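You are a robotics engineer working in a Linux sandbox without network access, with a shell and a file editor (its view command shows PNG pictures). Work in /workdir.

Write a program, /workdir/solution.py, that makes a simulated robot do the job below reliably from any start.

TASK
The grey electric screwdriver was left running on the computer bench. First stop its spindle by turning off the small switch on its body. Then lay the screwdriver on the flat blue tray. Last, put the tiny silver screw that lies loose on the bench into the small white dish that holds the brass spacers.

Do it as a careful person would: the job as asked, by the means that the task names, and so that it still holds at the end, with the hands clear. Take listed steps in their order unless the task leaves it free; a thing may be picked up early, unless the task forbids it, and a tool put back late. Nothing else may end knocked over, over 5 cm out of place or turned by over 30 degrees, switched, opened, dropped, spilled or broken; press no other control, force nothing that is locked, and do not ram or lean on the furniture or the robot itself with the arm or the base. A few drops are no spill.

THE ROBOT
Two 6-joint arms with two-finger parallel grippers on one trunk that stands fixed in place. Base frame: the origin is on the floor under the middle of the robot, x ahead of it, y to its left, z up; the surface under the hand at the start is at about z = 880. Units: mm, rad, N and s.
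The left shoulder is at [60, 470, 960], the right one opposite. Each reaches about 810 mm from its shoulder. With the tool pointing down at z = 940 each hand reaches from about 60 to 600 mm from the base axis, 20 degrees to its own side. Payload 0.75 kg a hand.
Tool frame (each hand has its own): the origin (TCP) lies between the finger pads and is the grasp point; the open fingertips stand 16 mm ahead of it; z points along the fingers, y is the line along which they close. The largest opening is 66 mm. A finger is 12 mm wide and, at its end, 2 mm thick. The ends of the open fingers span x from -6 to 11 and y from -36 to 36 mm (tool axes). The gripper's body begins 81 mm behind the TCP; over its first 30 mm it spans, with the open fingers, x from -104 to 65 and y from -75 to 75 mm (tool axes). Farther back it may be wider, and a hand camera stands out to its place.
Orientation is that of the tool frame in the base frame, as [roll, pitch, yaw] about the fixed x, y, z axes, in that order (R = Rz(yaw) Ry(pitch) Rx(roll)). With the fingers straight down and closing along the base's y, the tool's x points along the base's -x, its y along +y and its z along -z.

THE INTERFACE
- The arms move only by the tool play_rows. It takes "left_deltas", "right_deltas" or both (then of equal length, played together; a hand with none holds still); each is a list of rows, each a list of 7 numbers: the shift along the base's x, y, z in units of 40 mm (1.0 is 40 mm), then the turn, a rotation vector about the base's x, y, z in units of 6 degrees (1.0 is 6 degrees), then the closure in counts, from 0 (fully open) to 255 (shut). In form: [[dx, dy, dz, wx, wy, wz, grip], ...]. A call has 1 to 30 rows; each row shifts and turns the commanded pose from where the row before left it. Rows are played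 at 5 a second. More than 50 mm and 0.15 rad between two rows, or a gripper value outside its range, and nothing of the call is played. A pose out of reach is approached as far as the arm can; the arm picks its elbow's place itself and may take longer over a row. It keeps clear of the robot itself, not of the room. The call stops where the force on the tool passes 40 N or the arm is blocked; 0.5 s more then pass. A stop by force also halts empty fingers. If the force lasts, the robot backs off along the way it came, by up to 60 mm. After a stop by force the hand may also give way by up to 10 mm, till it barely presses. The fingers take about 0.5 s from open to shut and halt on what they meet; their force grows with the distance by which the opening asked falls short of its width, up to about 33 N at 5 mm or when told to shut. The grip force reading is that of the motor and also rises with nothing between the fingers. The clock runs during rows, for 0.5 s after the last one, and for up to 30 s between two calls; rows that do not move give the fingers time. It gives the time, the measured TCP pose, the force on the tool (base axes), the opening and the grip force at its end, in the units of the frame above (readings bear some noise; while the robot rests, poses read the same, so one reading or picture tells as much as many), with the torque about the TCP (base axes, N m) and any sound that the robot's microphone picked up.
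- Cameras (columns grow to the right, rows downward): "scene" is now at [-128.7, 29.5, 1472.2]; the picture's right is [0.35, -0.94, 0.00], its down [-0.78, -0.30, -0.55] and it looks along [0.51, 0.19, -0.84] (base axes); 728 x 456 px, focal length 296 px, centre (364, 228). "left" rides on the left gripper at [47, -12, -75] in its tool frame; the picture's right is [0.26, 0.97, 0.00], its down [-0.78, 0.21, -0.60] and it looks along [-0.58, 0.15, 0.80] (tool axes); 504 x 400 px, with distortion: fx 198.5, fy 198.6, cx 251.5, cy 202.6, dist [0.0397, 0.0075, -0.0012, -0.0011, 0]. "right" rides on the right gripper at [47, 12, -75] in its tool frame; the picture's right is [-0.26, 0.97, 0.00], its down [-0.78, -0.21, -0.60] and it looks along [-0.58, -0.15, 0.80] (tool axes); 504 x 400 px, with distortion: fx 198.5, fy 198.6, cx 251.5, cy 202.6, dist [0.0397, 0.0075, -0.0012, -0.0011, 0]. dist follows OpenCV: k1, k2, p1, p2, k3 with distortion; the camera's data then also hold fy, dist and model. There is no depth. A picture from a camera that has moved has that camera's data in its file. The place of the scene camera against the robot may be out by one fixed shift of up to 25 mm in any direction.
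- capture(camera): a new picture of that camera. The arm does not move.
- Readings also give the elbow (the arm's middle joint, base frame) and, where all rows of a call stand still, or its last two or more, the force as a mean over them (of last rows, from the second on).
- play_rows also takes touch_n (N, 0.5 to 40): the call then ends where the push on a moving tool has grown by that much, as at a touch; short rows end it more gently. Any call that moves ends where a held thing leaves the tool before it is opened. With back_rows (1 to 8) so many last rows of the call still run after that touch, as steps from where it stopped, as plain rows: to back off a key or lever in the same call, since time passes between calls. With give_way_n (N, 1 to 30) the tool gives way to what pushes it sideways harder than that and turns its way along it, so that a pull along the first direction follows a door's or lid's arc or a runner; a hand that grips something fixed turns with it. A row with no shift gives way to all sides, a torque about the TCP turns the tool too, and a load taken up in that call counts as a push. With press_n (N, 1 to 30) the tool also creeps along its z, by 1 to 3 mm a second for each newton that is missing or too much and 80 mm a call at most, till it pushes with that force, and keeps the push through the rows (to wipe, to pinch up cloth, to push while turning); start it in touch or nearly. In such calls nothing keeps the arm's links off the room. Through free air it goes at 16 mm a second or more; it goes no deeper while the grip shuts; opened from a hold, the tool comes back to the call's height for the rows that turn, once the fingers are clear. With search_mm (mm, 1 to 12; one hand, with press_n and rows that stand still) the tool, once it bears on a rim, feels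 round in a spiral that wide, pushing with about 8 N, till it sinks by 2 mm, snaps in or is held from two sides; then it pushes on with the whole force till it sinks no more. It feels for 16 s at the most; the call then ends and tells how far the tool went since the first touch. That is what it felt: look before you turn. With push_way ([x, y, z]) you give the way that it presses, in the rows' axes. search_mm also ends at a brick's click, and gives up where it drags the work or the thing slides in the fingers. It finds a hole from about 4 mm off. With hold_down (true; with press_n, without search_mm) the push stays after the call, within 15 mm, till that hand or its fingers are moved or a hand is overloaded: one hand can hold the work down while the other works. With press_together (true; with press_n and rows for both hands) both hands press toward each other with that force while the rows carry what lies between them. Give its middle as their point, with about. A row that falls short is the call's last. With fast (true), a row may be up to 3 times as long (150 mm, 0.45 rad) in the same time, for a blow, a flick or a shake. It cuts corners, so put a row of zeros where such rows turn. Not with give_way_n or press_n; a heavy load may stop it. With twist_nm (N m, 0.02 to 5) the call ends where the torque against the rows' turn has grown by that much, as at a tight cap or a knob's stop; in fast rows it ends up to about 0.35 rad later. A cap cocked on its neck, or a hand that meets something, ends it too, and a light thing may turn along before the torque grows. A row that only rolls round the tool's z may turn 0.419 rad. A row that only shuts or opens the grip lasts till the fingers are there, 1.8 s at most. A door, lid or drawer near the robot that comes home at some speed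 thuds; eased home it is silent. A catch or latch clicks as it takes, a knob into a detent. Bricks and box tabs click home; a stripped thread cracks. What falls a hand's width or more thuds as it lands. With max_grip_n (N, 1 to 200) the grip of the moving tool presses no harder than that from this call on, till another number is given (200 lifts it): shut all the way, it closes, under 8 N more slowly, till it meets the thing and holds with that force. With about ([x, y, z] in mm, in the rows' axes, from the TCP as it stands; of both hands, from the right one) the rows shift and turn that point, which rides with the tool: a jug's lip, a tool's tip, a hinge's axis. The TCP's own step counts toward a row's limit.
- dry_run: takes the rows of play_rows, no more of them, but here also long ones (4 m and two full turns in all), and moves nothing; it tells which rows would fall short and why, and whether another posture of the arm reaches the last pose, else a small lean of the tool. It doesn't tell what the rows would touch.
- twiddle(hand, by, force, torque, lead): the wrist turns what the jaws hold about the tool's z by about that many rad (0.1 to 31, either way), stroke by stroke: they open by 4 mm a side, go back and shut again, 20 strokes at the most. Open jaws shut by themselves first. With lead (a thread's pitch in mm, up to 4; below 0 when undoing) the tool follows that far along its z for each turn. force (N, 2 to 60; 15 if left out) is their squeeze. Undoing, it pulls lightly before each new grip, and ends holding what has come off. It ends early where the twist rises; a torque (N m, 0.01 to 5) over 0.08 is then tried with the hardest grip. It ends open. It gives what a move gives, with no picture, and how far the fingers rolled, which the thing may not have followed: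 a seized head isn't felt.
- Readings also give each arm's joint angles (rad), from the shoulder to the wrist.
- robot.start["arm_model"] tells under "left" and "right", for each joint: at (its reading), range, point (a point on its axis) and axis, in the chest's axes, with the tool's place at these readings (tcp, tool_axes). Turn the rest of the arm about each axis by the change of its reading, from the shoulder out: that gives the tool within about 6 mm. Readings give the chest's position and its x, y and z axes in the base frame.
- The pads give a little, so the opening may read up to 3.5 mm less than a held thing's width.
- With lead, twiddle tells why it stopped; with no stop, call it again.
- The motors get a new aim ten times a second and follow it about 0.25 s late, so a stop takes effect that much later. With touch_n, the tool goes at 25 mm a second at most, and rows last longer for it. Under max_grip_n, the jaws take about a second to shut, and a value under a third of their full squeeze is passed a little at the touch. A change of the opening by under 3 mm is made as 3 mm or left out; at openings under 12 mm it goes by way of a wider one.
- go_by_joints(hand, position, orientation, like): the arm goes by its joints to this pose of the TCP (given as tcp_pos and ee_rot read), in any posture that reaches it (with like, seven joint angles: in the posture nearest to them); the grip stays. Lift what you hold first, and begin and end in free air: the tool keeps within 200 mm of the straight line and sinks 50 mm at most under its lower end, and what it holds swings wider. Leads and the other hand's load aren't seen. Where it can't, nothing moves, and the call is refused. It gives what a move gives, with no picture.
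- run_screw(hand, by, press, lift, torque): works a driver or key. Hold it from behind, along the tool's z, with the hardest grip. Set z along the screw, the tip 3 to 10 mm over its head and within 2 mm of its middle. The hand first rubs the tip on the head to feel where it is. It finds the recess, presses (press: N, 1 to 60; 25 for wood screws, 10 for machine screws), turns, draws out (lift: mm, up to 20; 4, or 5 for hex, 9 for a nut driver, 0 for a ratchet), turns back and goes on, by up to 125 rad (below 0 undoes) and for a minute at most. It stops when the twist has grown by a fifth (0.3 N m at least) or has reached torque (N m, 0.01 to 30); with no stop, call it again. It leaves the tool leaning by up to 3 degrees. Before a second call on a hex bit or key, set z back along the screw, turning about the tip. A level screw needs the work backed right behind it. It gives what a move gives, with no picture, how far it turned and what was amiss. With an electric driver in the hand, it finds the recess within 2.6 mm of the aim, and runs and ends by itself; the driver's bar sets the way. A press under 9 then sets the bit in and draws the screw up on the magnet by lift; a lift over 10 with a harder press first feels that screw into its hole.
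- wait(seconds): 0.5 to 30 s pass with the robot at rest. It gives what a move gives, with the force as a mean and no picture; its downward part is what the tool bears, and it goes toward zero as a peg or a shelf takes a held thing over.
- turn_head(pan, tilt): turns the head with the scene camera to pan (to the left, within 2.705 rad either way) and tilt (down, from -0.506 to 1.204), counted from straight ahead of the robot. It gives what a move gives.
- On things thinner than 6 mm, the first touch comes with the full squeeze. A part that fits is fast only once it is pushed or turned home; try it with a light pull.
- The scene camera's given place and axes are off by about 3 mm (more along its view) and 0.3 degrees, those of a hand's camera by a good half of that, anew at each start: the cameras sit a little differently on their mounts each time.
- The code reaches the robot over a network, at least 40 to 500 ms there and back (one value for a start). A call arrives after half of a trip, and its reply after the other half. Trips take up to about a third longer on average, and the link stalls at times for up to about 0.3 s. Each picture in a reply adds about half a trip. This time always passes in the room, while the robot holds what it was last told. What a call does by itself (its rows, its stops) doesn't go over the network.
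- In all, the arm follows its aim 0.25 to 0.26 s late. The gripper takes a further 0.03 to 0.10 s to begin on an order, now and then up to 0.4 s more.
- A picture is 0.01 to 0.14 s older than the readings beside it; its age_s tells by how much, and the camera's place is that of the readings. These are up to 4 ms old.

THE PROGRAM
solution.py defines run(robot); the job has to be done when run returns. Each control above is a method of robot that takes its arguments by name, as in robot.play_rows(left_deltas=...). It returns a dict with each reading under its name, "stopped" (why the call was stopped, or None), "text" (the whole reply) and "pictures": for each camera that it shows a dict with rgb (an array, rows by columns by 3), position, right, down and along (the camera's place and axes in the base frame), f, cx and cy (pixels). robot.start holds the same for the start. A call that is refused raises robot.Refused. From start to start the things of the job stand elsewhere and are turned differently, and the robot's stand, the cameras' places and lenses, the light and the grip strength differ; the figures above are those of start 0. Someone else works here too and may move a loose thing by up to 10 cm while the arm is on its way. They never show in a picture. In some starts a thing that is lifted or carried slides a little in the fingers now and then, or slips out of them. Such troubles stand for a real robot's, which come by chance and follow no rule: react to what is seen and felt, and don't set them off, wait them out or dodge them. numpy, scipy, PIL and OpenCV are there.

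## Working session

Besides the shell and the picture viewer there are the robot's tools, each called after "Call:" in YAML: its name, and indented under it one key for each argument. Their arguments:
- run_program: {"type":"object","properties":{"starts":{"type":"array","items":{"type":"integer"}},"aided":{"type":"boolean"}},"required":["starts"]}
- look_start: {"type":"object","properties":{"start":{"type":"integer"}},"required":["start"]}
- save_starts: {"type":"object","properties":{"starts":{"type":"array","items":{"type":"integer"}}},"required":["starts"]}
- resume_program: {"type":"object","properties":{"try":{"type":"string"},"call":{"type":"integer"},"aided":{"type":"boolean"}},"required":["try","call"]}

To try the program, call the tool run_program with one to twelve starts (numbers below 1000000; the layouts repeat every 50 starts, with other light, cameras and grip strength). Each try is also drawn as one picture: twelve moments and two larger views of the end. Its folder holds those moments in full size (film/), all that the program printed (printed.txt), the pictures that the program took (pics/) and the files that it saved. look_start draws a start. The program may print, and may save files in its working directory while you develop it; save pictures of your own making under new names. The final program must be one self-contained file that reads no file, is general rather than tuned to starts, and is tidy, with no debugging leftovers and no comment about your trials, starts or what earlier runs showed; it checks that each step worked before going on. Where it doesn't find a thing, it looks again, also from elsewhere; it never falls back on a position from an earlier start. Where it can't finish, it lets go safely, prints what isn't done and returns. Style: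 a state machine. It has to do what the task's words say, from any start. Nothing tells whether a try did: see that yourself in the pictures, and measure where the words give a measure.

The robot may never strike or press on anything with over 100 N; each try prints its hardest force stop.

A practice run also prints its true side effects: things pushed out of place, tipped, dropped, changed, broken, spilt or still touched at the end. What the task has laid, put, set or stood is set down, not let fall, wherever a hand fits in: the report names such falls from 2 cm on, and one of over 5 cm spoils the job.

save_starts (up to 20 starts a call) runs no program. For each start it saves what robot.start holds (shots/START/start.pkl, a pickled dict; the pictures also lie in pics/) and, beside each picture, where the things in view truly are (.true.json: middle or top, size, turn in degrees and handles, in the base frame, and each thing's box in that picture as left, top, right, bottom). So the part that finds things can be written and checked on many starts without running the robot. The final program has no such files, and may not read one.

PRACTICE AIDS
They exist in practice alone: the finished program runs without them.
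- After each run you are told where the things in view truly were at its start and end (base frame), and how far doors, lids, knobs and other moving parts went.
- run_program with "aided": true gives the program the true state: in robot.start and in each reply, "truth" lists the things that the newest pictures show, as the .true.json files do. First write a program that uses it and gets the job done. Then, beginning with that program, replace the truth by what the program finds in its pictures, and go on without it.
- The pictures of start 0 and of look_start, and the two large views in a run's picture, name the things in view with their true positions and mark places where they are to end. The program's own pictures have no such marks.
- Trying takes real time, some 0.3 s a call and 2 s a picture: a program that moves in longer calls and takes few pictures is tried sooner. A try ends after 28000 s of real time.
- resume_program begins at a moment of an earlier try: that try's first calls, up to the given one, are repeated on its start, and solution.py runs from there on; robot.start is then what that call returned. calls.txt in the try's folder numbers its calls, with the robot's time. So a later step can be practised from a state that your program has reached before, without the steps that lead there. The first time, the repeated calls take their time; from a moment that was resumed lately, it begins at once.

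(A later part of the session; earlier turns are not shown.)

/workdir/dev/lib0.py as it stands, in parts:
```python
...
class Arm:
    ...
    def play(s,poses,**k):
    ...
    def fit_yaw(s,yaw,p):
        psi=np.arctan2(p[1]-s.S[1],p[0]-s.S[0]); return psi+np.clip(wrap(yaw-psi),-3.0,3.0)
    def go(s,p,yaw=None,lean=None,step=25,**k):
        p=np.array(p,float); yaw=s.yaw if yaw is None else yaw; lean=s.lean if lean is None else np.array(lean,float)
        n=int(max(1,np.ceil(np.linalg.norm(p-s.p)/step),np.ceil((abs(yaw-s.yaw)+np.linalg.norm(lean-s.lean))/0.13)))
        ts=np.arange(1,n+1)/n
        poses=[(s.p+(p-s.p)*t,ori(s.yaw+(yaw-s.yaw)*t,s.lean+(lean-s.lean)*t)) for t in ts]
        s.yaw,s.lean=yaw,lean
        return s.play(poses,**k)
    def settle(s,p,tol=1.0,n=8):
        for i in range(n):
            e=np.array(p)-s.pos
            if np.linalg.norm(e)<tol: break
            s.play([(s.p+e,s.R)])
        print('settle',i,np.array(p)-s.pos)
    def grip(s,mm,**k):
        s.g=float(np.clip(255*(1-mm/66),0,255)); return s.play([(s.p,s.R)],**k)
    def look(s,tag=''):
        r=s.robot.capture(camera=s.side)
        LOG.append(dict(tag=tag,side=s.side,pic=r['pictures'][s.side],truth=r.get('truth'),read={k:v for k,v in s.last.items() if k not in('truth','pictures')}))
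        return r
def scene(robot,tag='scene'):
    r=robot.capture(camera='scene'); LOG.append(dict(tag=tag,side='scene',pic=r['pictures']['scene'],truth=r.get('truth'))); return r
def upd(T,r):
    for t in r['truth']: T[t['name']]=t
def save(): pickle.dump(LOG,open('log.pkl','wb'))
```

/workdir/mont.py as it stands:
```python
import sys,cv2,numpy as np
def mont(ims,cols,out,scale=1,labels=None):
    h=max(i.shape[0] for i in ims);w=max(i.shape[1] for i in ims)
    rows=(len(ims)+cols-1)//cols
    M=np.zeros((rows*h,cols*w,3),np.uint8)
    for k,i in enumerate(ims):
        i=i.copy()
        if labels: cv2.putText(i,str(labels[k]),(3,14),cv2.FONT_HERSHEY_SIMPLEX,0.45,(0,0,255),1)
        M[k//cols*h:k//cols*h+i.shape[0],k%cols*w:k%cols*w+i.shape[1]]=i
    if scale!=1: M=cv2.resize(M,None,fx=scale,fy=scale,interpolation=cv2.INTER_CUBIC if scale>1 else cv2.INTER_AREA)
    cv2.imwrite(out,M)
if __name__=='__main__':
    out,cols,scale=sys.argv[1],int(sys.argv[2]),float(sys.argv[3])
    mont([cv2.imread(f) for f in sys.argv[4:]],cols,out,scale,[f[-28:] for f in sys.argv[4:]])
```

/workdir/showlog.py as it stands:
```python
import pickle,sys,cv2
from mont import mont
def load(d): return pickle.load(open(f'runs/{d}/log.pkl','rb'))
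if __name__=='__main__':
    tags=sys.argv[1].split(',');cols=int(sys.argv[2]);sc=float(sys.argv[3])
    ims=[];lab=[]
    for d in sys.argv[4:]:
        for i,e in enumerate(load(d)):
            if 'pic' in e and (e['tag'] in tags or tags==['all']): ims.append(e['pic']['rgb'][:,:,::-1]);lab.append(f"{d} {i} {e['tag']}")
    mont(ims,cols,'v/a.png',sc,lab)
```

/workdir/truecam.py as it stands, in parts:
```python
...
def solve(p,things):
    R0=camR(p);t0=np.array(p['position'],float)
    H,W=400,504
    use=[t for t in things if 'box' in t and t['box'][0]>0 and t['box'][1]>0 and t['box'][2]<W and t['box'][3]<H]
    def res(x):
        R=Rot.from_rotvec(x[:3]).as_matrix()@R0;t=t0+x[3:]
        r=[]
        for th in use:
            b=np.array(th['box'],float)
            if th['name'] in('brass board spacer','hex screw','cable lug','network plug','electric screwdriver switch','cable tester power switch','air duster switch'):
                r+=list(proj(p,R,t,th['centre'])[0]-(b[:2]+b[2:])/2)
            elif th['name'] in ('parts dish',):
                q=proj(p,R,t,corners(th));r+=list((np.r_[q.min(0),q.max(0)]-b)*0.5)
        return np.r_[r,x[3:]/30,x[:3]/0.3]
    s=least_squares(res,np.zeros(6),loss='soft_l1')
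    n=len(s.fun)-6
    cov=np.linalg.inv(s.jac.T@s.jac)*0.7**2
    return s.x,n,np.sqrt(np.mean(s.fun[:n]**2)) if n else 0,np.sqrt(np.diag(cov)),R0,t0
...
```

View /workdir/v/a.png

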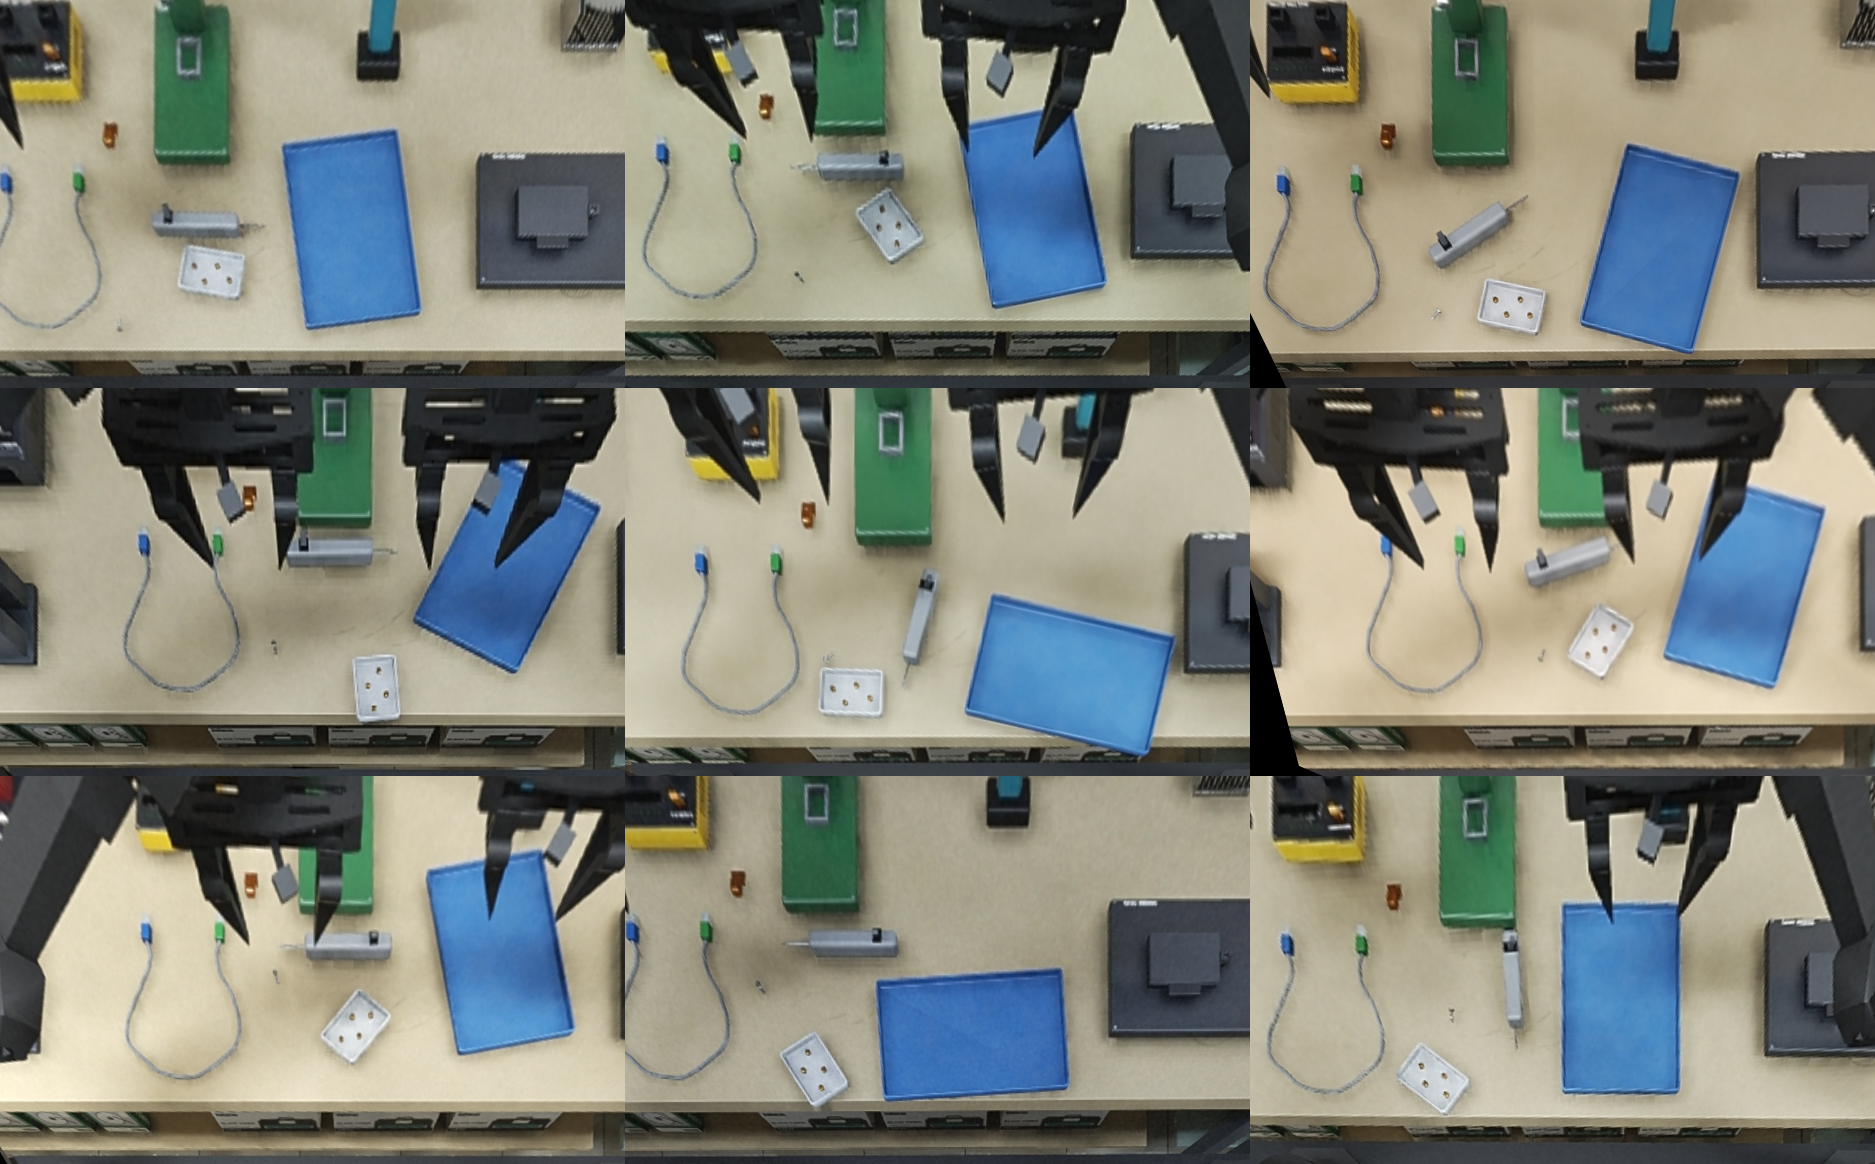

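```bash
cd /workdir; cat dev/lib0.py - > solution.py <<'E'
def run(robot):
    T={};upd(T,robot.start)
    L,R=Arm(robot,'left'),Arm(robot,'right')
    d=T['electric screwdriver'];c=np.array(d['centre']);a=np.radians(d['yaw']);u=np.array([np.cos(a),np.sin(a),0]);v=np.array([-u[1],u[0],0])
    p=c-62*u
    L.go([p[0],p[1],1050])
    for yaw,lean,off in ((0,(0,0),[25,0,960]),(0,(0,0),[20,0,945]),(a,(0,0),None),(a,-u[:2]*0.75,None),(0,(-0.7,0),[0,0,935])):
        L.go([L.p[0],L.p[1],1000]); upd(T,L.look('up'))
        d=T['electric screwdriver'];c=np.array(d['centre']);p=c-62*u
        q=np.array([p[0]+off[0],p[1]+off[1],off[2]]) if off else (p+u*(10 if np.any(lean) else 25)+[0,0,55])
        L.go([q[0],q[1],1000],yaw,lean); L.go(q); L.play([(L.p,L.R)]);upd(T,L.look('sw'))
    L.go([L.p[0],L.p[1],1000])
    save()
E
```

```text
(no output)
```

Call:
run_program:
  starts: [25]
  aided: true

```text
start 25: the program ran to its end; ended at 30 s after 32 calls; force stops 0; side effects: none; picture: runs/006_start25/film.png
truly, at the start (base frame, mm): electric screwdriver switch middle [392.0, 165.0, 912.0], turned to 28.0 degrees (shut -28.0, open 28.0); electric screwdriver middle [406.0, 226.0, 893.0], turned 80.0 degrees; repair tray middle [385.0, -75.0, 887.0], turned 6.0 degrees; hex screw middle [366.0, 370.0, 884.0], turned -12.0 degrees; parts dish middle [245.0, 116.0, 887.0], turned -33.0 degrees; laptop service hatch middle [390.0, -342.0, 912.0], turned to -0.0 degrees (shut 0.0, open 110.0); laptop base middle [398.0, -380.0, 895.0], turned -90.0 degrees; patch cable middle [330.0, 480.0, 883.0]; brass board spacer middle [262.0, 123.0, 887.0], turned 20.0 degrees; brass board spacer middle [268.0, 94.0, 887.0], turned 43.0 degrees; network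 plug middle [477.0, 420.0, 886.0], turned -90.0 degrees; crimping press lever middle [621.0, 230.0, 1087.0], turned to -0.0 degrees (shut 0.0, open 50.0); cable lug middle [550.0, 370.0, 887.0], turned 90.0 degrees; audio lead middle [318.0, -764.0, 883.0]; network plug middle [477.0, 540.0, 886.0], turned -90.0 degrees
truly, at the end (base frame, mm): electric screwdriver switch middle [353.0, 108.0, 912.0], turned to 28.0 degrees (shut -28.0, open 28.0); electric screwdriver middle [367.0, 169.0, 893.0], turned 80.0 degrees; repair tray middle [385.0, -75.0, 887.0], turned 6.0 degrees; parts dish middle [245.0, 116.0, 887.0], turned -33.0 degrees; laptop service hatch middle [390.0, -342.0, 912.0], turned to -0.0 degrees (shut 0.0, open 110.0); laptop base middle [398.0, -380.0, 895.0], turned -90.0 degrees; crimping press lever middle [621.0, 230.0, 1087.0], turned to -0.0 degrees (shut 0.0, open 50.0); crimping press middle [618.0, 230.0, 945.0], turned -90.0 degrees; cable lug middle [550.0, 370.0, 887.0], turned 90.0 degrees; network plug middle [477.0, 420.0, 886.0], turned -90.0 degrees; air duster switch middle [664.0, -55.0, 1055.0], turned to -28.0 degrees (shut -28.0, open 28.0); air duster middle [668.0, -105.0, 964.0], turned -90.0 degrees; patch cable middle [330.0, 480.0, 883.0]; audio lead middle [318.0, -764.0, 883.0]; cable tester power switch middle [634.0, 437.0, 923.0], turned to -28.0 degrees (shut -28.0, open 28.0)
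truly, parts that move: electric screwdriver switch turns from -28 (shut) to 28 (open) degrees: 28 at the start, 28 to 28 on the way, 28 at the end; laptop service hatch turns from 0 (shut) to 110 (open) degrees: -0 at the start, -0 to -0 on the way, -0 at the end; crimping press lever turns from 0 (shut) to 50 (open) degrees: -0 at the start, -0 to -0 on the way, -0 at the end; air duster switch turns from -28 (shut) to 28 (open) degrees: -28 at the start, -28 to -28 on the way, -28 at the end; cable tester power switch turns from -28 (shut) to 28 (open) degrees: -28 at the start, -28 to -28 on the way, -28 at the end
```

```bash
cd /workdir; python3 - <<'E'
from showlog import *
ims=[e['pic']['rgb'][0:220,130:400,::-1] for e in load('006_start25') if e['tag']=='sw']
mont(ims,3,'v/a.png',2.2)
E
```

```text
(no output)
```

View /workdir/v/a.png

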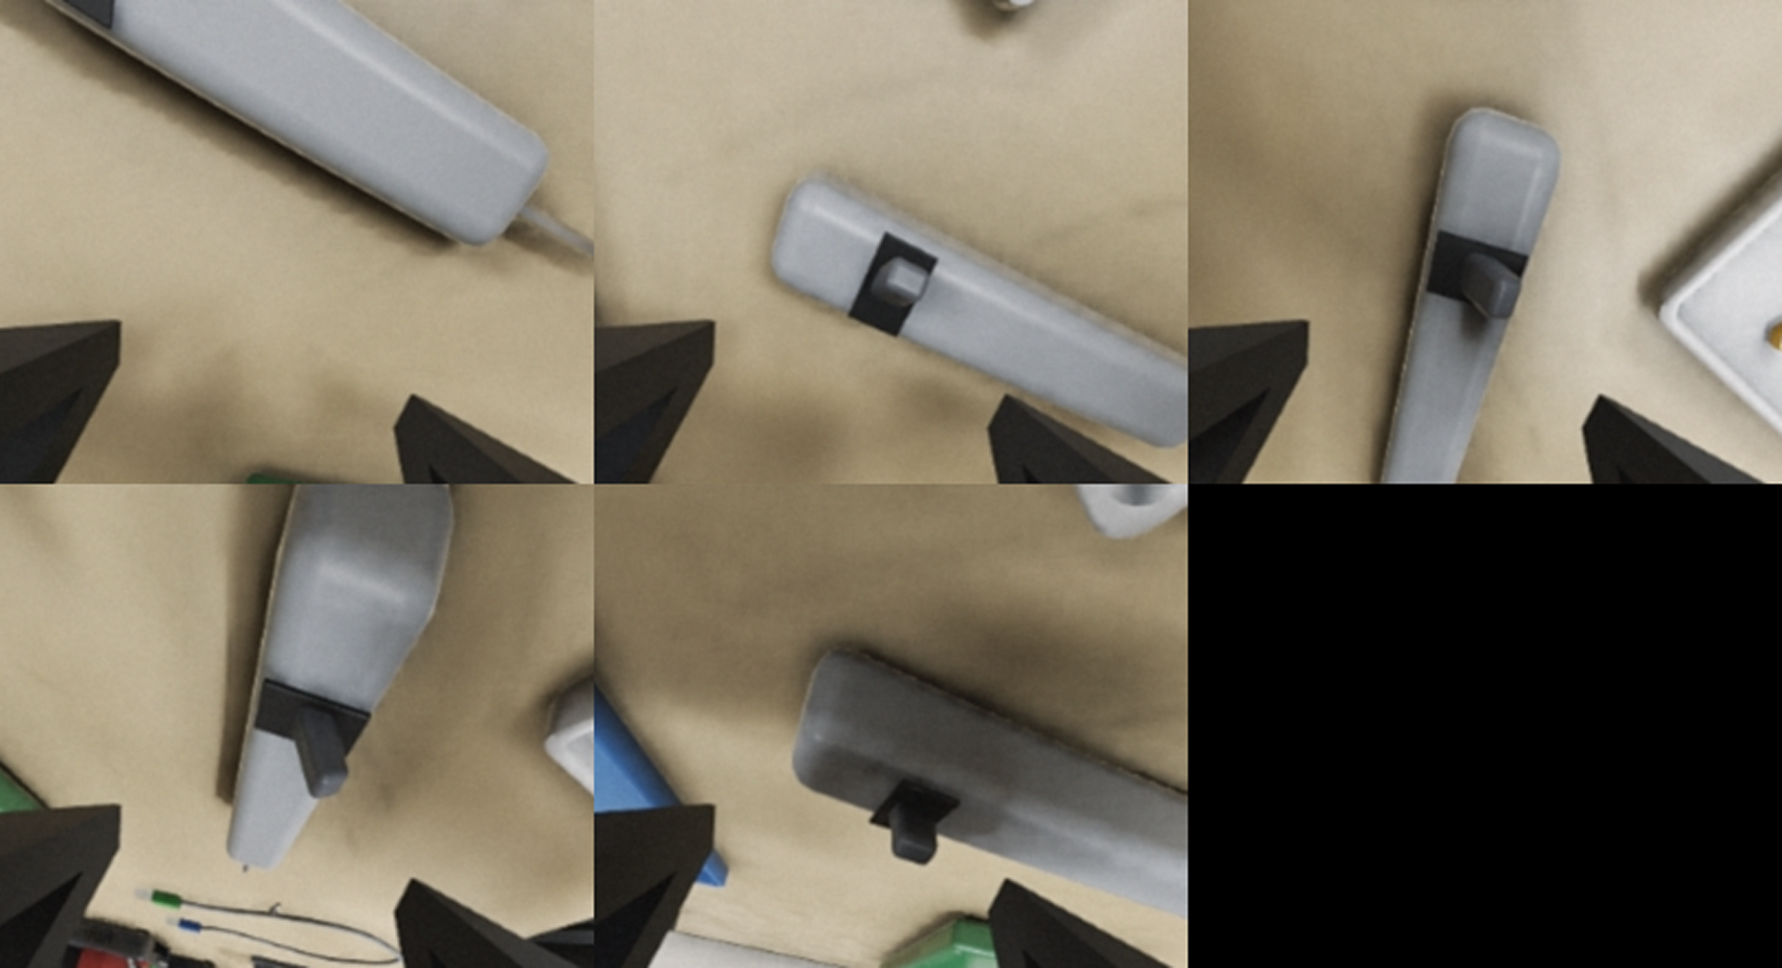

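```bash
cd /workdir; cat > dev/vis0.py <<'E'
import numpy as np, cv2
from scipy.spatial.transform import Rotation as Rot
from scipy.optimize import least_squares
def rv(v): return Rot.from_rotvec(v).as_matrix()
def ramp(x,a,b): return np.clip((x-a)/(b-a),0,1)
class View:
    def __init__(s,pic):
        s.rgb=np.asarray(pic['rgb']).astype(np.float32); s.h,s.w=s.rgb.shape[:2]
        s.pos=np.array(pic['position'],float)
        s.rot=Rot.from_matrix(np.array([pic['right'],pic['down'],pic['along']],float).T).as_matrix()
        s.K=np.array([[pic['f'],0,pic['cx']],[0,pic.get('fy',pic['f']),pic['cy']],[0,0,1.]]); s.dist=np.array(pic.get('dist',[0]*5),float)
        g=np.log(cv2.GaussianBlur(s.rgb,(0,0),0.7)+6)
        L=g.mean(2);U=g[...,2]-g[...,0];V=g[...,1]-(g[...,0]+g[...,2])/2
        m=(L>np.percentile(L,90)-0.6)&(U<-0.04)&(U>-0.6)&(abs(V-0.04)<0.08)
        if m.sum()<500: m=L>np.percentile(L,80)
        s.L,s.U,s.V=L-np.median(L[m]),U-np.median(U[m]),V-np.median(V[m])
        s.grey=(ramp(s.U,0.0,0.24)*ramp(s.U,0.8,0.55)*ramp(s.V,0.12,0.04)*ramp(s.L,-1.5,-1.1)).astype(np.float32)
        s.dark=(ramp(s.L,-0.2,-1.4)).astype(np.float32)
    def project(s,X):
        Y=(np.asarray(X,float)-s.pos)@s.rot; z=np.maximum(Y[...,2],1e-3)
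        x=np.clip(Y[...,0]/z,-3,3);y=np.clip(Y[...,1]/z,-3,3)
        k1,k2,p1,p2,_=s.dist;r2=x*x+y*y;g=1+k1*r2+k2*r2*r2
        u=x*g+2*p1*x*y+p2*(r2+2*x*x);v=y*g+p1*(r2+2*y*y)+2*p2*x*y
        return np.stack([s.K[0,0]*u+s.K[0,2],s.K[1,1]*v+s.K[1,2]],-1)
    def sample(s,img,uv,border=np.nan):
        uv=np.asarray(uv,np.float32); sh=uv.shape[:-1]; uv=uv.reshape(-1,sh[-1],2)
        return cv2.remap(img,uv[...,0],uv[...,1],cv2.INTER_LINEAR,borderMode=cv2.BORDER_CONSTANT,borderValue=border).reshape(sh+img.shape[2:])
    def ortho(s,img,x0,x1,y0,y1,z,res):
        X,Y=np.meshgrid(np.arange(x1,x0,-res),np.arange(y1,y0,-res),indexing='ij')
        return s.sample(img,s.project(np.stack([X,Y,np.full_like(X,z)],-1)),0)
OCT=np.array([[np.cos(a)*np.cos(b),np.sin(a)*np.cos(b),np.sin(b)] for b in np.radians([0,22,45,67]) for a in np.radians([0,22,45,67,90])]+[[0,0,1]])
def rbox(lo,hi,r):
    c=(np.array(lo)+hi)/2;h=(np.array(hi)-lo)/2-r
    return np.vstack([c+np.array([i,j,k])*(h+r*(OCT if r else OCT[:1])) for i in(-1,1) for j in(-1,1) for k in(-1,1)])
def outline(view,P,R,t,spacing=3.):
    "points (object frame) on the silhouette of the convex solid P, with outward picture normals"
    Y=(P@R.T+t-view.pos)@view.rot; z=np.maximum(Y[:,2],5); q=Y[:,:2]/z[:,None]*view.K[0,0]
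    idx=cv2.convexHull(q.astype(np.float32),returnPoints=False,clockwise=False)[:,0]
    idx=np.r_[idx,idx[0]]; cum=np.r_[0,np.cumsum(np.linalg.norm(np.diff(q[idx],axis=0),axis=1))]
    at=np.linspace(0,cum[-1],int(np.clip(cum[-1]/spacing,16,400)),endpoint=False)
    w=np.interp(at,cum,1/z[idx])
    X=np.stack([np.interp(at,cum,P[idx,k]/z[idx]) for k in range(3)],1)/w[:,None]
    uv=view.project(X@R.T+t); d=np.roll(uv,-1,0)-np.roll(uv,1,0)
    n=np.c_[d[:,1],-d[:,0]]/(np.linalg.norm(d,axis=1)[:,None]+1e-9)
    return X,uv,n
def inside(poly,uv,margin=0.):
    poly=poly.astype(np.float32)
    return np.array([cv2.pointPolygonTest(poly,(float(a),float(b)),True)>-margin for a,b in uv])
def edges(view,img,uv,n,reach):
    "offset along each normal of the best fall of img, and how clear it is"
    o=np.arange(-reach-2,reach+2.01,0.5)
    prof=view.sample(img,uv[:,None]+o[None,:,None]*n[:,None])
    k=np.array([1,1,1,1,0,-1,-1,-1,-1])/4
    st=np.nan_to_num(sum(k[i]*prof[:,i:len(o)-8+i] for i in range(9)),nan=0); o=o[4:-4]
    j=np.clip(np.argmax(st*(1-0.35*(o/reach)**2),1),1,len(o)-2); i=np.arange(len(j))
    a,b,c=st[i,j-1],st[i,j],st[i,j+1]
    return o[j]+0.25*np.clip((a-c)/np.minimum(a-2*b+c,-1e-6),-2,2),b
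E
cat > calib.py <<'E'
import sys;sys.path[:0]=['dev']
from vis0 import *
from showlog import *
np.set_printoptions(precision=2,suppress=True,linewidth=200)
def parts(d):
    xf,r,px,pl,pw,ph,lw,lt,ll,lr,pz=d
    body=rbox([-92.5,-13,-13],[xf,13,13],r); plate=rbox([px-pl/2,-pw/2,12.5],[px+pl/2,pw/2,13+ph],0)
    lever=rbox([-lw/2,-lt/2,0],[lw/2,lt/2,ll],lr)@rv([-np.radians(28),0,0]).T+[px,0,pz]
    return body,plate,lever
def corr(v,d,R,t,reach):
    P=parts(d);O=[outline(v,p,R,t,3 if i==0 else 2) for i,p in enumerate(P)];out=[]
    for i,(X,uv,n) in enumerate(O):
        ok=np.ones(len(X),bool)
        for j in (1,2):
            if j!=i: ok&=~inside(O[j][1],uv,1.5)
        off,st=edges(v,v.grey if i==0 else v.dark,uv,n,reach)
        ok&=st>(0.25 if i==0 else .15)
        out.append((uv+n*off[:,None])[ok])
    return out
def dist(v,P,R,t,pts):
    if len(pts)==0: return np.zeros(0)
    X,uv,n=outline(v,P,R,t,0.7)
    j=np.argmin(((pts[:,None]-uv[None])**2).sum(2),1)
    return ((pts-uv[j])*n[j]).sum(1)
E=[e for e in load('006_start25') if e['tag']=='sw'][1:]+[e for e in load('006_start25') if e['tag']=='up'][1:3]
V=[View(e['pic']) for e in E];Ps=[]
for e in E:
    t=[t for t in e['truth'] if t['name']=='electric screwdriver'][0];Ps.append((rv([0,0,np.radians(t['yaw'])]),np.array(t['centre'])))
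d=np.array([47.5,5,-62.5,14,22,0.7,8,7,16,1.5,13.]);d0=d.copy();x=np.zeros((len(V),6))
pose=lambda k,x:(rv(x[3:]/100)@Ps[k][0],Ps[k][1]+x[:3])
for it,reach in enumerate((14,10,6,4,3,3,3)):
    C=[corr(v,d,*pose(k,x[k]),reach) for k,v in enumerate(V)]
    def res(z):
        dd=z[:11] if it>2 else d; xx=z[11:].reshape(-1,6);P=parts(dd)
        return np.concatenate([dist(v,P[i],*pose(k,xx[k]),C[k][i]) for k,v in enumerate(V) for i in range(3)]+[xx.ravel()/6,(z[:11]-d0)/3])
    z=np.r_[d,x.ravel()]
    for _ in range(3):
        r=res(z);J=np.stack([(res(z+np.eye(len(z))[i]*0.2)-res(z-np.eye(len(z))[i]*0.2))/0.4 for i in range(len(z))],1);w=1/(1+(r/(reach/4))**2)
        z=z-np.linalg.solve(J.T@(w[:,None]*J),J.T@(w*r))
    d=z[:11];x=z[11:].reshape(-1,6);print(d,np.median(abs(r)))
print(x)
ims=[]
for k,v in enumerate(V):
    im=cv2.resize(v.rgb[:220,130:400,::-1].astype(np.uint8),None,fx=2.2,fy=2.2,interpolation=cv2.INTER_CUBIC)
    for p in parts(d):
        for u in outline(v,p,*pose(k,x[k]))[1]: cv2.circle(im,tuple(((u-[130,0]+.5)*2.2-.5).round().astype(int)),1,(0,0,255),-1)
    ims.append(im)
mont(ims,3,'v/a.png')
E
time python3 calib.py
```

```text
[ 47.5   5.  -62.5  14.   22.    0.7   8.    7.   16.    1.5  13. ] 0.9790266484675594
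[ 47.5   5.  -62.5  14.   22.    0.7   8.    7.   16.    1.5  13. ] 0.7952283467498966
[ 47.5   5.  -62.5  14.   22.    0.7   8.    7.   16.    1.5  13. ] 0.6907504305118096
[ 53.29   6.13 -61.43  14.24  22.46   1.27  13.63   6.84  17.95   3.64  11.85] 0.35245907763031425
[ 53.22   6.56 -60.98  14.16  22.51   1.16  10.9    7.44  17.96   3.45  12.2 ] 0.28441013342839394
[ 53.11   6.73 -61.06  14.17  22.42   1.17   8.93   7.13  16.79   1.84  12.31] 0.26745451747705856
[ 53.18   6.7  -61.08  14.18  22.45   1.18   8.79   7.16  16.72   1.78  12.25] 0.2743287426009551
[[ 1.8   5.63 -1.18  0.79  8.3   0.57]
 [-2.95 -1.26  2.04  9.13  4.43  0.25]
 [-2.91 11.17  2.43  0.87  7.85  2.52]
 [ 6.99 12.78  0.84  2.4   3.96  4.32]
 [-3.31  1.96  0.85 -2.34 12.71  0.14]
 [ 0.3   6.37 -3.39  0.75  5.15  0.32]]
real	0m22.143s
user	0m24.279s
sys	0m0.077s
```

View /workdir/v/a.png

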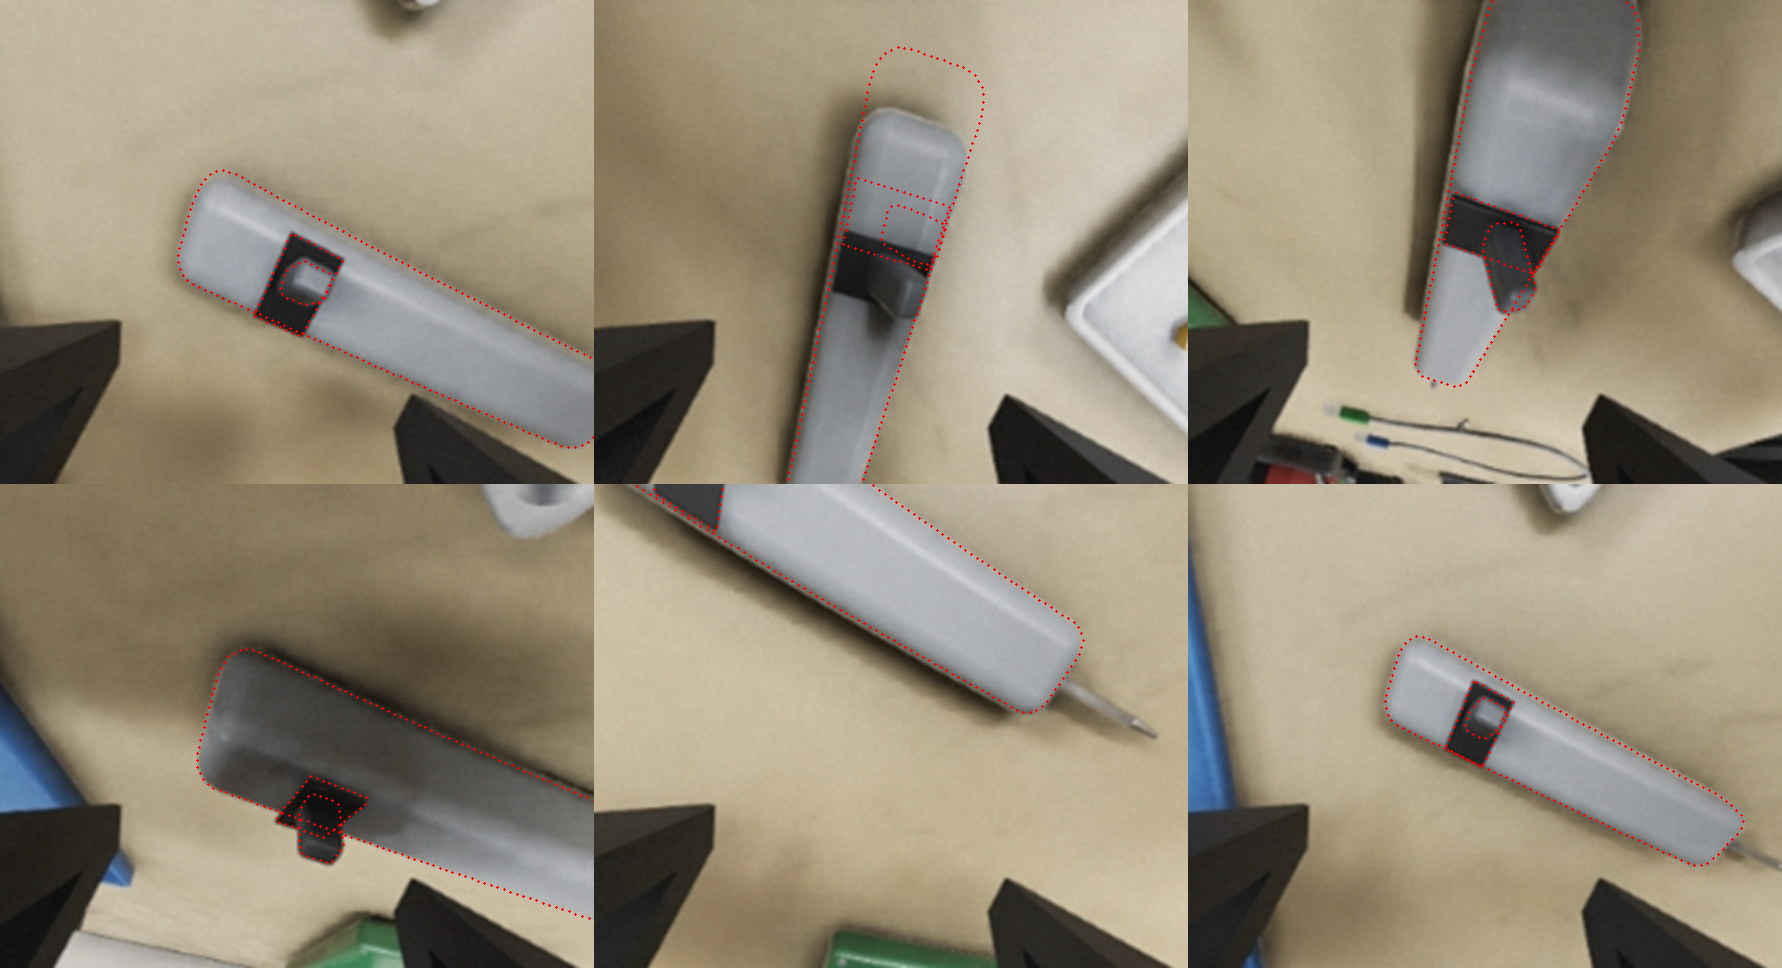

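```bash
cd /workdir; cat > dev/fit0.py <<'E'
BODY=rbox([-92.5,-12.8,-12.8],[50,12.8,12.8],6.3)
PLATE=rbox([-69,-11,12.5],[-55,11,14],0)
def lever(deg): return rbox([-4.3,-3.5,0],[4.3,3.5,16],1.7)@rv([-np.radians(deg),0,0]).T+[-62,0,12.7]
def driver_points(v,R,t,deg):
    O=[outline(v,p,R,t,s) for p,s in((BODY,4),(PLATE,2),(lever(deg),2))]
    out=[]
    for i,(X,uv,n) in enumerate(O):
        ok=np.ones(len(X),bool)
        for j in (1,2):
            if j!=i: ok&=~inside(O[j][1],uv,1.5)
        out.append((X[ok],uv[ok],n[ok],v.grey if i==0 else v.dark))
    return out
def fit_driver(v,R0,t0,at=(-62,0,13),deg=28,sig=(10,0.05),search=36):
    at=np.array(at,float);c0=t0+R0@at
    pose=lambda x:(rv(x[3:])@R0,c0+x[:3]-rv(x[3:])@R0@at)
    x=np.zeros(6)
    if search:
        g=np.arange(-search,search+1,2.);S=np.stack(np.meshgrid(g,g),-1).reshape(-1,2);sc=0
        for X,uv,n,img in driver_points(v,R0,t0,deg):
            im=cv2.GaussianBlur(img,(0,0),2)
            if len(X): sc=sc+np.nan_to_num(v.sample(im,uv-3*n+S[:,None])-v.sample(im,uv+3*n+S[:,None])).sum(1)
        sh=S[np.argmax(sc)]
        J=np.stack([v.project(c0+e)-v.project(c0) for e in np.eye(3)],1); x[:3]=np.linalg.pinv(J)@sh
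    W=1/np.r_[[sig[0]]*3,[sig[1]]*3]
    for reach in (8,6,4,3,3):
        X=[];N=[];Q=[];tot=0
        for Xi,uv,n,img in driver_points(v,*pose(x),deg):
            if not len(Xi): continue
            off,st=edges(v,img,uv,n,reach);ok=st>0.15;tot+=len(ok)
            X.append(Xi[ok]);N.append(n[ok]);Q.append((uv+n*off[:,None])[ok])
        X,N,Q=map(np.vstack,(X,N,Q))
        def res(x):
            R,t=pose(x);return ((v.project(X@R.T+t)-Q)*N).sum(1)
        for _ in range(3):
            r=res(x);J=np.stack([(res(x+e)-r)/e.sum() for e in np.diag([.01]*3+[1e-4]*3)],1)
            w=0.25/(1+(r/(reach/4))**2)
            H=J.T@(w[:,None]*J)+np.diag(W**2)
            x=x-np.linalg.solve(H,J.T@(w*r)+W**2*x)
    print('fit',x[:3],np.degrees(x[3:]),'in',(abs(res(x))<1).sum(),tot,'sd',np.sqrt(np.diag(np.linalg.inv(H)))*[1,1,1,57,57,57])
    return pose(x)
NP=[0]
def draw(v,R,t,deg=28):
    im=cv2.resize(v.rgb[...,::-1].astype(np.uint8),None,fx=2,fy=2,interpolation=cv2.INTER_CUBIC)
    for X,uv,n,img in driver_points(v,R,t,deg):
        for u in uv: cv2.circle(im,tuple((u*2+.5).round().astype(int)),1,(0,0,255),-1)
    NP[0]+=1;cv2.imwrite('fit%02d.png'%NP[0],im)
def tpose(T):
    d=T['electric screwdriver'];return rv([0,0,np.radians(d['yaw'])]),np.array(d['centre'],float)
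def swstate(r): return [(t['name'][-6:],t.get('now'),t['centre'],t.get('yaw'),t.get('tilt')) for t in r['truth'] if 'screwdriver' in t['name']]
E
cat > dev/exp.py <<'E'
def run(robot):
    T={};upd(T,robot.start)
    L,R=Arm(robot,'left'),Arm(robot,'right')
    Rd,t=tpose(T);a=np.arctan2(Rd[1,0],Rd[0,0]);u=Rd[:,0]
    L.grip(30)
    p=t+Rd@[-62,0,110];L.go(p,L.fit_yaw(a,p),-u[:2]*0.4)
    for h in (70,70,70,55,45):
        p=t+Rd@[-62,0,h];L.go(p);L.play([(L.p,L.R)]*2);r=L.look();upd(T,r)
        Rd,t=tpose(T)
    v=View(r['pictures']['left']);Rd,t=fit_driver(v,Rd,t);draw(v,Rd,t)
    tip=lambda q:t+Rd@np.array(q,float)-16*L.rot[:,2]
    L.go(tip([-58,0,17]));L.settle(tip([-58,0,17]))
    r=L.look();v=View(r['pictures']['left']);Rd,t=fit_driver(v,Rd,t);draw(v,Rd,t)
    L.settle(tip([-58,0,17]))
    for i in range(10):
        L.play([(L.p-Rd[:,1]*2,L.R)]);r=L.look('push');print(L.pos,L.force,swstate(r),[k for k in L.last if 'sound' in k or 'hear' in k])
    L.go(L.p+[0,0,60]);r=L.look('end');print(swstate(r))
    save()
E
cat dev/lib0.py dev/vis0.py dev/fit0.py dev/exp.py > solution.py
```

```text
(no output)
```

Call:
run_program:
  starts: [1]
  aided: true

```text
start 1: the program ran to its end; ended at 42 s after 51 calls; force stops 0; side effects: none; picture: runs/007_start1/film.png
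truly, at the start (base frame, mm): electric screwdriver switch middle [359.0, 51.0, 912.0], turned to 28.0 degrees (shut -28.0, open 28.0); electric screwdriver middle [376.0, 111.0, 893.0], turned 77.0 degrees; repair tray middle [282.0, -156.0, 887.0], turned 84.0 degrees; hex screw middle [309.0, 273.0, 884.0], turned -61.0 degrees; parts dish middle [244.0, 152.0, 887.0], turned 143.0 degrees; laptop service hatch middle [390.0, -442.0, 912.0], turned to -0.0 degrees (shut 0.0, open 110.0); patch cable middle [330.0, 380.0, 883.0]; network plug middle [477.0, 320.0, 886.0], turned -90.0 degrees; laptop base middle [398.0, -480.0, 895.0], turned -90.0 degrees; network plug middle [477.0, 440.0, 886.0], turned -90.0 degrees; cable lug middle [550.0, 270.0, 887.0], turned 90.0 degrees; crimping press lever middle [621.0, 130.0, 1087.0], turned to -0.0 degrees (shut 0.0, open 50.0); cable tester power switch middle [634.0, 337.0, 923.0], turned to -28.0 degrees (shut -28.0, open 28.0); crimping press middle [618.0, 130.0, 945.0], turned -90.0 degrees; cable tester middle [668.0, 380.0, 904.0], turned -90.0 degrees; hard disk middle [375.0, 680.0, 965.0], turned -90.0 degrees
truly, at the end (base frame, mm): electric screwdriver switch middle [371.0, 45.0, 912.0], turned to 27.8 degrees (shut -28.0, open 28.0); electric screwdriver middle [383.0, 107.0, 893.0], turned 82.0 degrees; repair tray middle [282.0, -156.0, 887.0], turned 84.0 degrees; parts dish middle [244.0, 152.0, 887.0], turned 143.0 degrees; brass board spacer middle [263.0, 129.0, 887.0], turned 150.0 degrees; brass board spacer middle [257.0, 158.0, 887.0], turned 173.0 degrees; brass board spacer middle [227.0, 146.0, 887.0], turned -164.0 degrees; brass board spacer middle [223.0, 176.0, 887.0], turned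 -141.0 degrees; laptop service hatch middle [390.0, -442.0, 912.0], turned to -0.0 degrees (shut 0.0, open 110.0); laptop base middle [398.0, -480.0, 895.0], turned -90.0 degrees; crimping press middle [618.0, 130.0, 945.0], turned -90.0 degrees; cable lug middle [550.0, 270.0, 887.0], turned 90.0 degrees; crimping press lever middle [621.0, 130.0, 1087.0], turned to -0.0 degrees (shut 0.0, open 50.0); network plug middle [477.0, 320.0, 886.0], turned -90.0 degrees; patch cable middle [330.0, 380.0, 883.0]; air duster middle [668.0, -205.0, 964.0], turned -90.0 degrees
truly, parts that move: electric screwdriver switch turns from -28 (shut) to 28 (open) degrees: 28 at the start, 27.7 to 28 on the way, 27.8 at the end; laptop service hatch turns from 0 (shut) to 110 (open) degrees: -0 at the start, -0 to -0 on the way, -0 at the end; crimping press lever turns from 0 (shut) to 50 (open) degrees: -0 at the start, -0 to -0 on the way, -0 at the end; cable tester power switch turns from -28 (shut) to 28 (open) degrees: -28 at the start, -28 to -28 on the way, -28 at the end
fit [-0.7  5.  -2.2] [-0.8  4.  -1.3] in 170 183 sd [0.1 0.2 0.3 0.4 0.6 0.2]
settle 2 [0.4 0.1 0. ]
fit [ 0.7  0.6 -0.1] [ 0.   0.1 -0.1] in 148 157 sd [0.1 0.4 0.4 0.5 0.7 0.3]
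settle 7 [-1.1  0.2 -1.5]
[363.2  53.6 924. ] [-15.   25.5  -1.3] [('switch', 28.0, [359.0, 51.0, 912.0], None, None), ('driver', None, [376.0, 111.0, 893.0], 77.0, 0)] []
[363.3  53.5 923.9] [-14.6  24.3  -1.1] [('switch', 28.0, [359.0, 51.0, 912.0], None, None), ('driver', None, [376.0, 111.0, 893.0], 77.0, 0)] []
[364.9  52.  924.2] [-15.2  26.5  -2. ] [('switch', 28.0, [360.0, 50.0, 912.0], None, None), ('driver', None, [376.0, 110.0, 893.0], 78.0, 0)] []
[366.1  51.1 924.2] [-15.6  26.2  -1.2] [('switch', 28.0, [361.0, 49.0, 912.0], None, None), ('driver', None, [377.0, 110.0, 893.0], 78.0, 0)] []
[368.2  50.1 924.4] [-15.8  24.5  -0.8] [('switch', 28.0, [362.0, 48.0, 912.0], None, None), ('driver', None, [378.0, 109.0, 893.0], 78.0, 0)] []
[369.5  49.4 924.1] [-16.2  25.5   0.1] [('switch', 28.0, [363.0, 48.0, 912.0], None, None), ('driver', None, [378.0, 109.0, 893.0], 79.0, 0)] []
[370.9  49.2 924.2] [-13.6  20.   -0.1] [('switch', 27.8, [364.0, 48.0, 912.0], None, None), ('driver', None, [379.0, 108.0, 893.0], 79.0, 0)] []
[373.3  48.4 924.2] [-17.1  25.3  -0.3] [('switch', 27.8, [367.0, 47.0, 912.0], None, None), ('driver', None, [380.0, 108.0, 893.0], 80.0, 0)] []
[374.8  47.7 924.2] [-16.   25.8  -0.6] [('switch', 27.8, [368.0, 46.0, 912.0], None, None), ('driver', None, [381.0, 107.0, 893.0], 81.0, 0)] []
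[377.3  46.7 924.1] [-16.8  24.5  -1. ] [('switch', 27.8, [370.0, 46.0, 912.0], None, None), ('driver', None, [383.0, 107.0, 893.0], 82.0, 0)] []
[('switch', 27.8, [371.0, 45.0, 912.0], None, None), ('driver', None, [383.0, 107.0, 893.0], 82.0, 0)]
```

```bash
cd /workdir; cat > dev/exp.py <<'E'
def run(robot):
    T={};upd(T,robot.start)
    L,R=Arm(robot,'left'),Arm(robot,'right')
    Rd,t=tpose(T);a=np.arctan2(Rd[1,0],Rd[0,0]);u=Rd[:,0]
    XH=0;AL=0.25;BE=np.radians(55)
    L.grip(44)
    p=t+Rd@[XH,0,110];L.go(p,L.fit_yaw(a,p),u[:2]*AL)
    for h in (70,55,45):
        p=t+Rd@[XH-20,0,h];L.go(p);L.play([(L.p,L.R)]*2);r=L.look();upd(T,r)
        Rd,t=tpose(T)
    v=View(r['pictures']['left']);Rd,t=fit_driver(v,Rd,t,at=(0,0,0));draw(v,Rd,t)
    p=t+Rd@[XH,0,40];L.go(p);L.settle(p,2)
    p=t+Rd@[XH,0,7];L.go(p,step=10);L.settle(p,1.5)
    L.grip(0);print('grip',L.opening,L.last['left_gripper_force'])
    Rin=L.rot.T@Rd;tin=L.rot.T@(t-L.pos)
    L.go(L.p+[0,0,50],step=10);r=L.look('held');print(swstate(r),L.force)
    a=np.radians(65);u=np.array([np.cos(a),np.sin(a),0])
    L.go([340,110,950],a,u[:2]*AL);r=L.look('held');print(swstate(r),L.force)
    Rd=L.rot@Rin;t=L.pos+L.rot@tin
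    R.grip(30)
    p=t+Rd@[-110,0,130];R.go(p,a,-u[:2]*BE)
    p=t+Rd@[-80,0,55];R.go(p);R.settle(p,2);print(R.last['text'])
    r=R.look('flip');v=View(r['pictures']['right']);Rd,t=fit_driver(v,Rd,t);draw(v,Rd,t)
    tip=lambda q:t+Rd@np.array(q,float)-16*R.rot[:,2]
    R.go(tip([-56,2,20]),step=10);R.settle(tip([-56,2,20]))
    r=R.look('flip');v=View(r['pictures']['right']);Rd,t=fit_driver(v,Rd,t);draw(v,Rd,t)
    R.settle(tip([-56,2,20]));scene(robot)
    for i in range(14):
        R.play([(R.p-Rd[:,1]*2,R.R)]);r=R.look('push');print(Rd.T@(R.pos-t),Rd.T@R.force,Rd.T@np.array(R.last['left_force']),R.last['left_opening'],swstate(r),[(k,R.last[k]) for k in R.last if k not in robot.start and 'allow' not in k])
    R.go(R.p+Rd@[-20,0,50]);r=R.look('end');print(swstate(r));scene(robot)
    save()
E
cat dev/lib0.py dev/vis0.py dev/fit0.py dev/exp.py > solution.py
```

```text
(no output)
```

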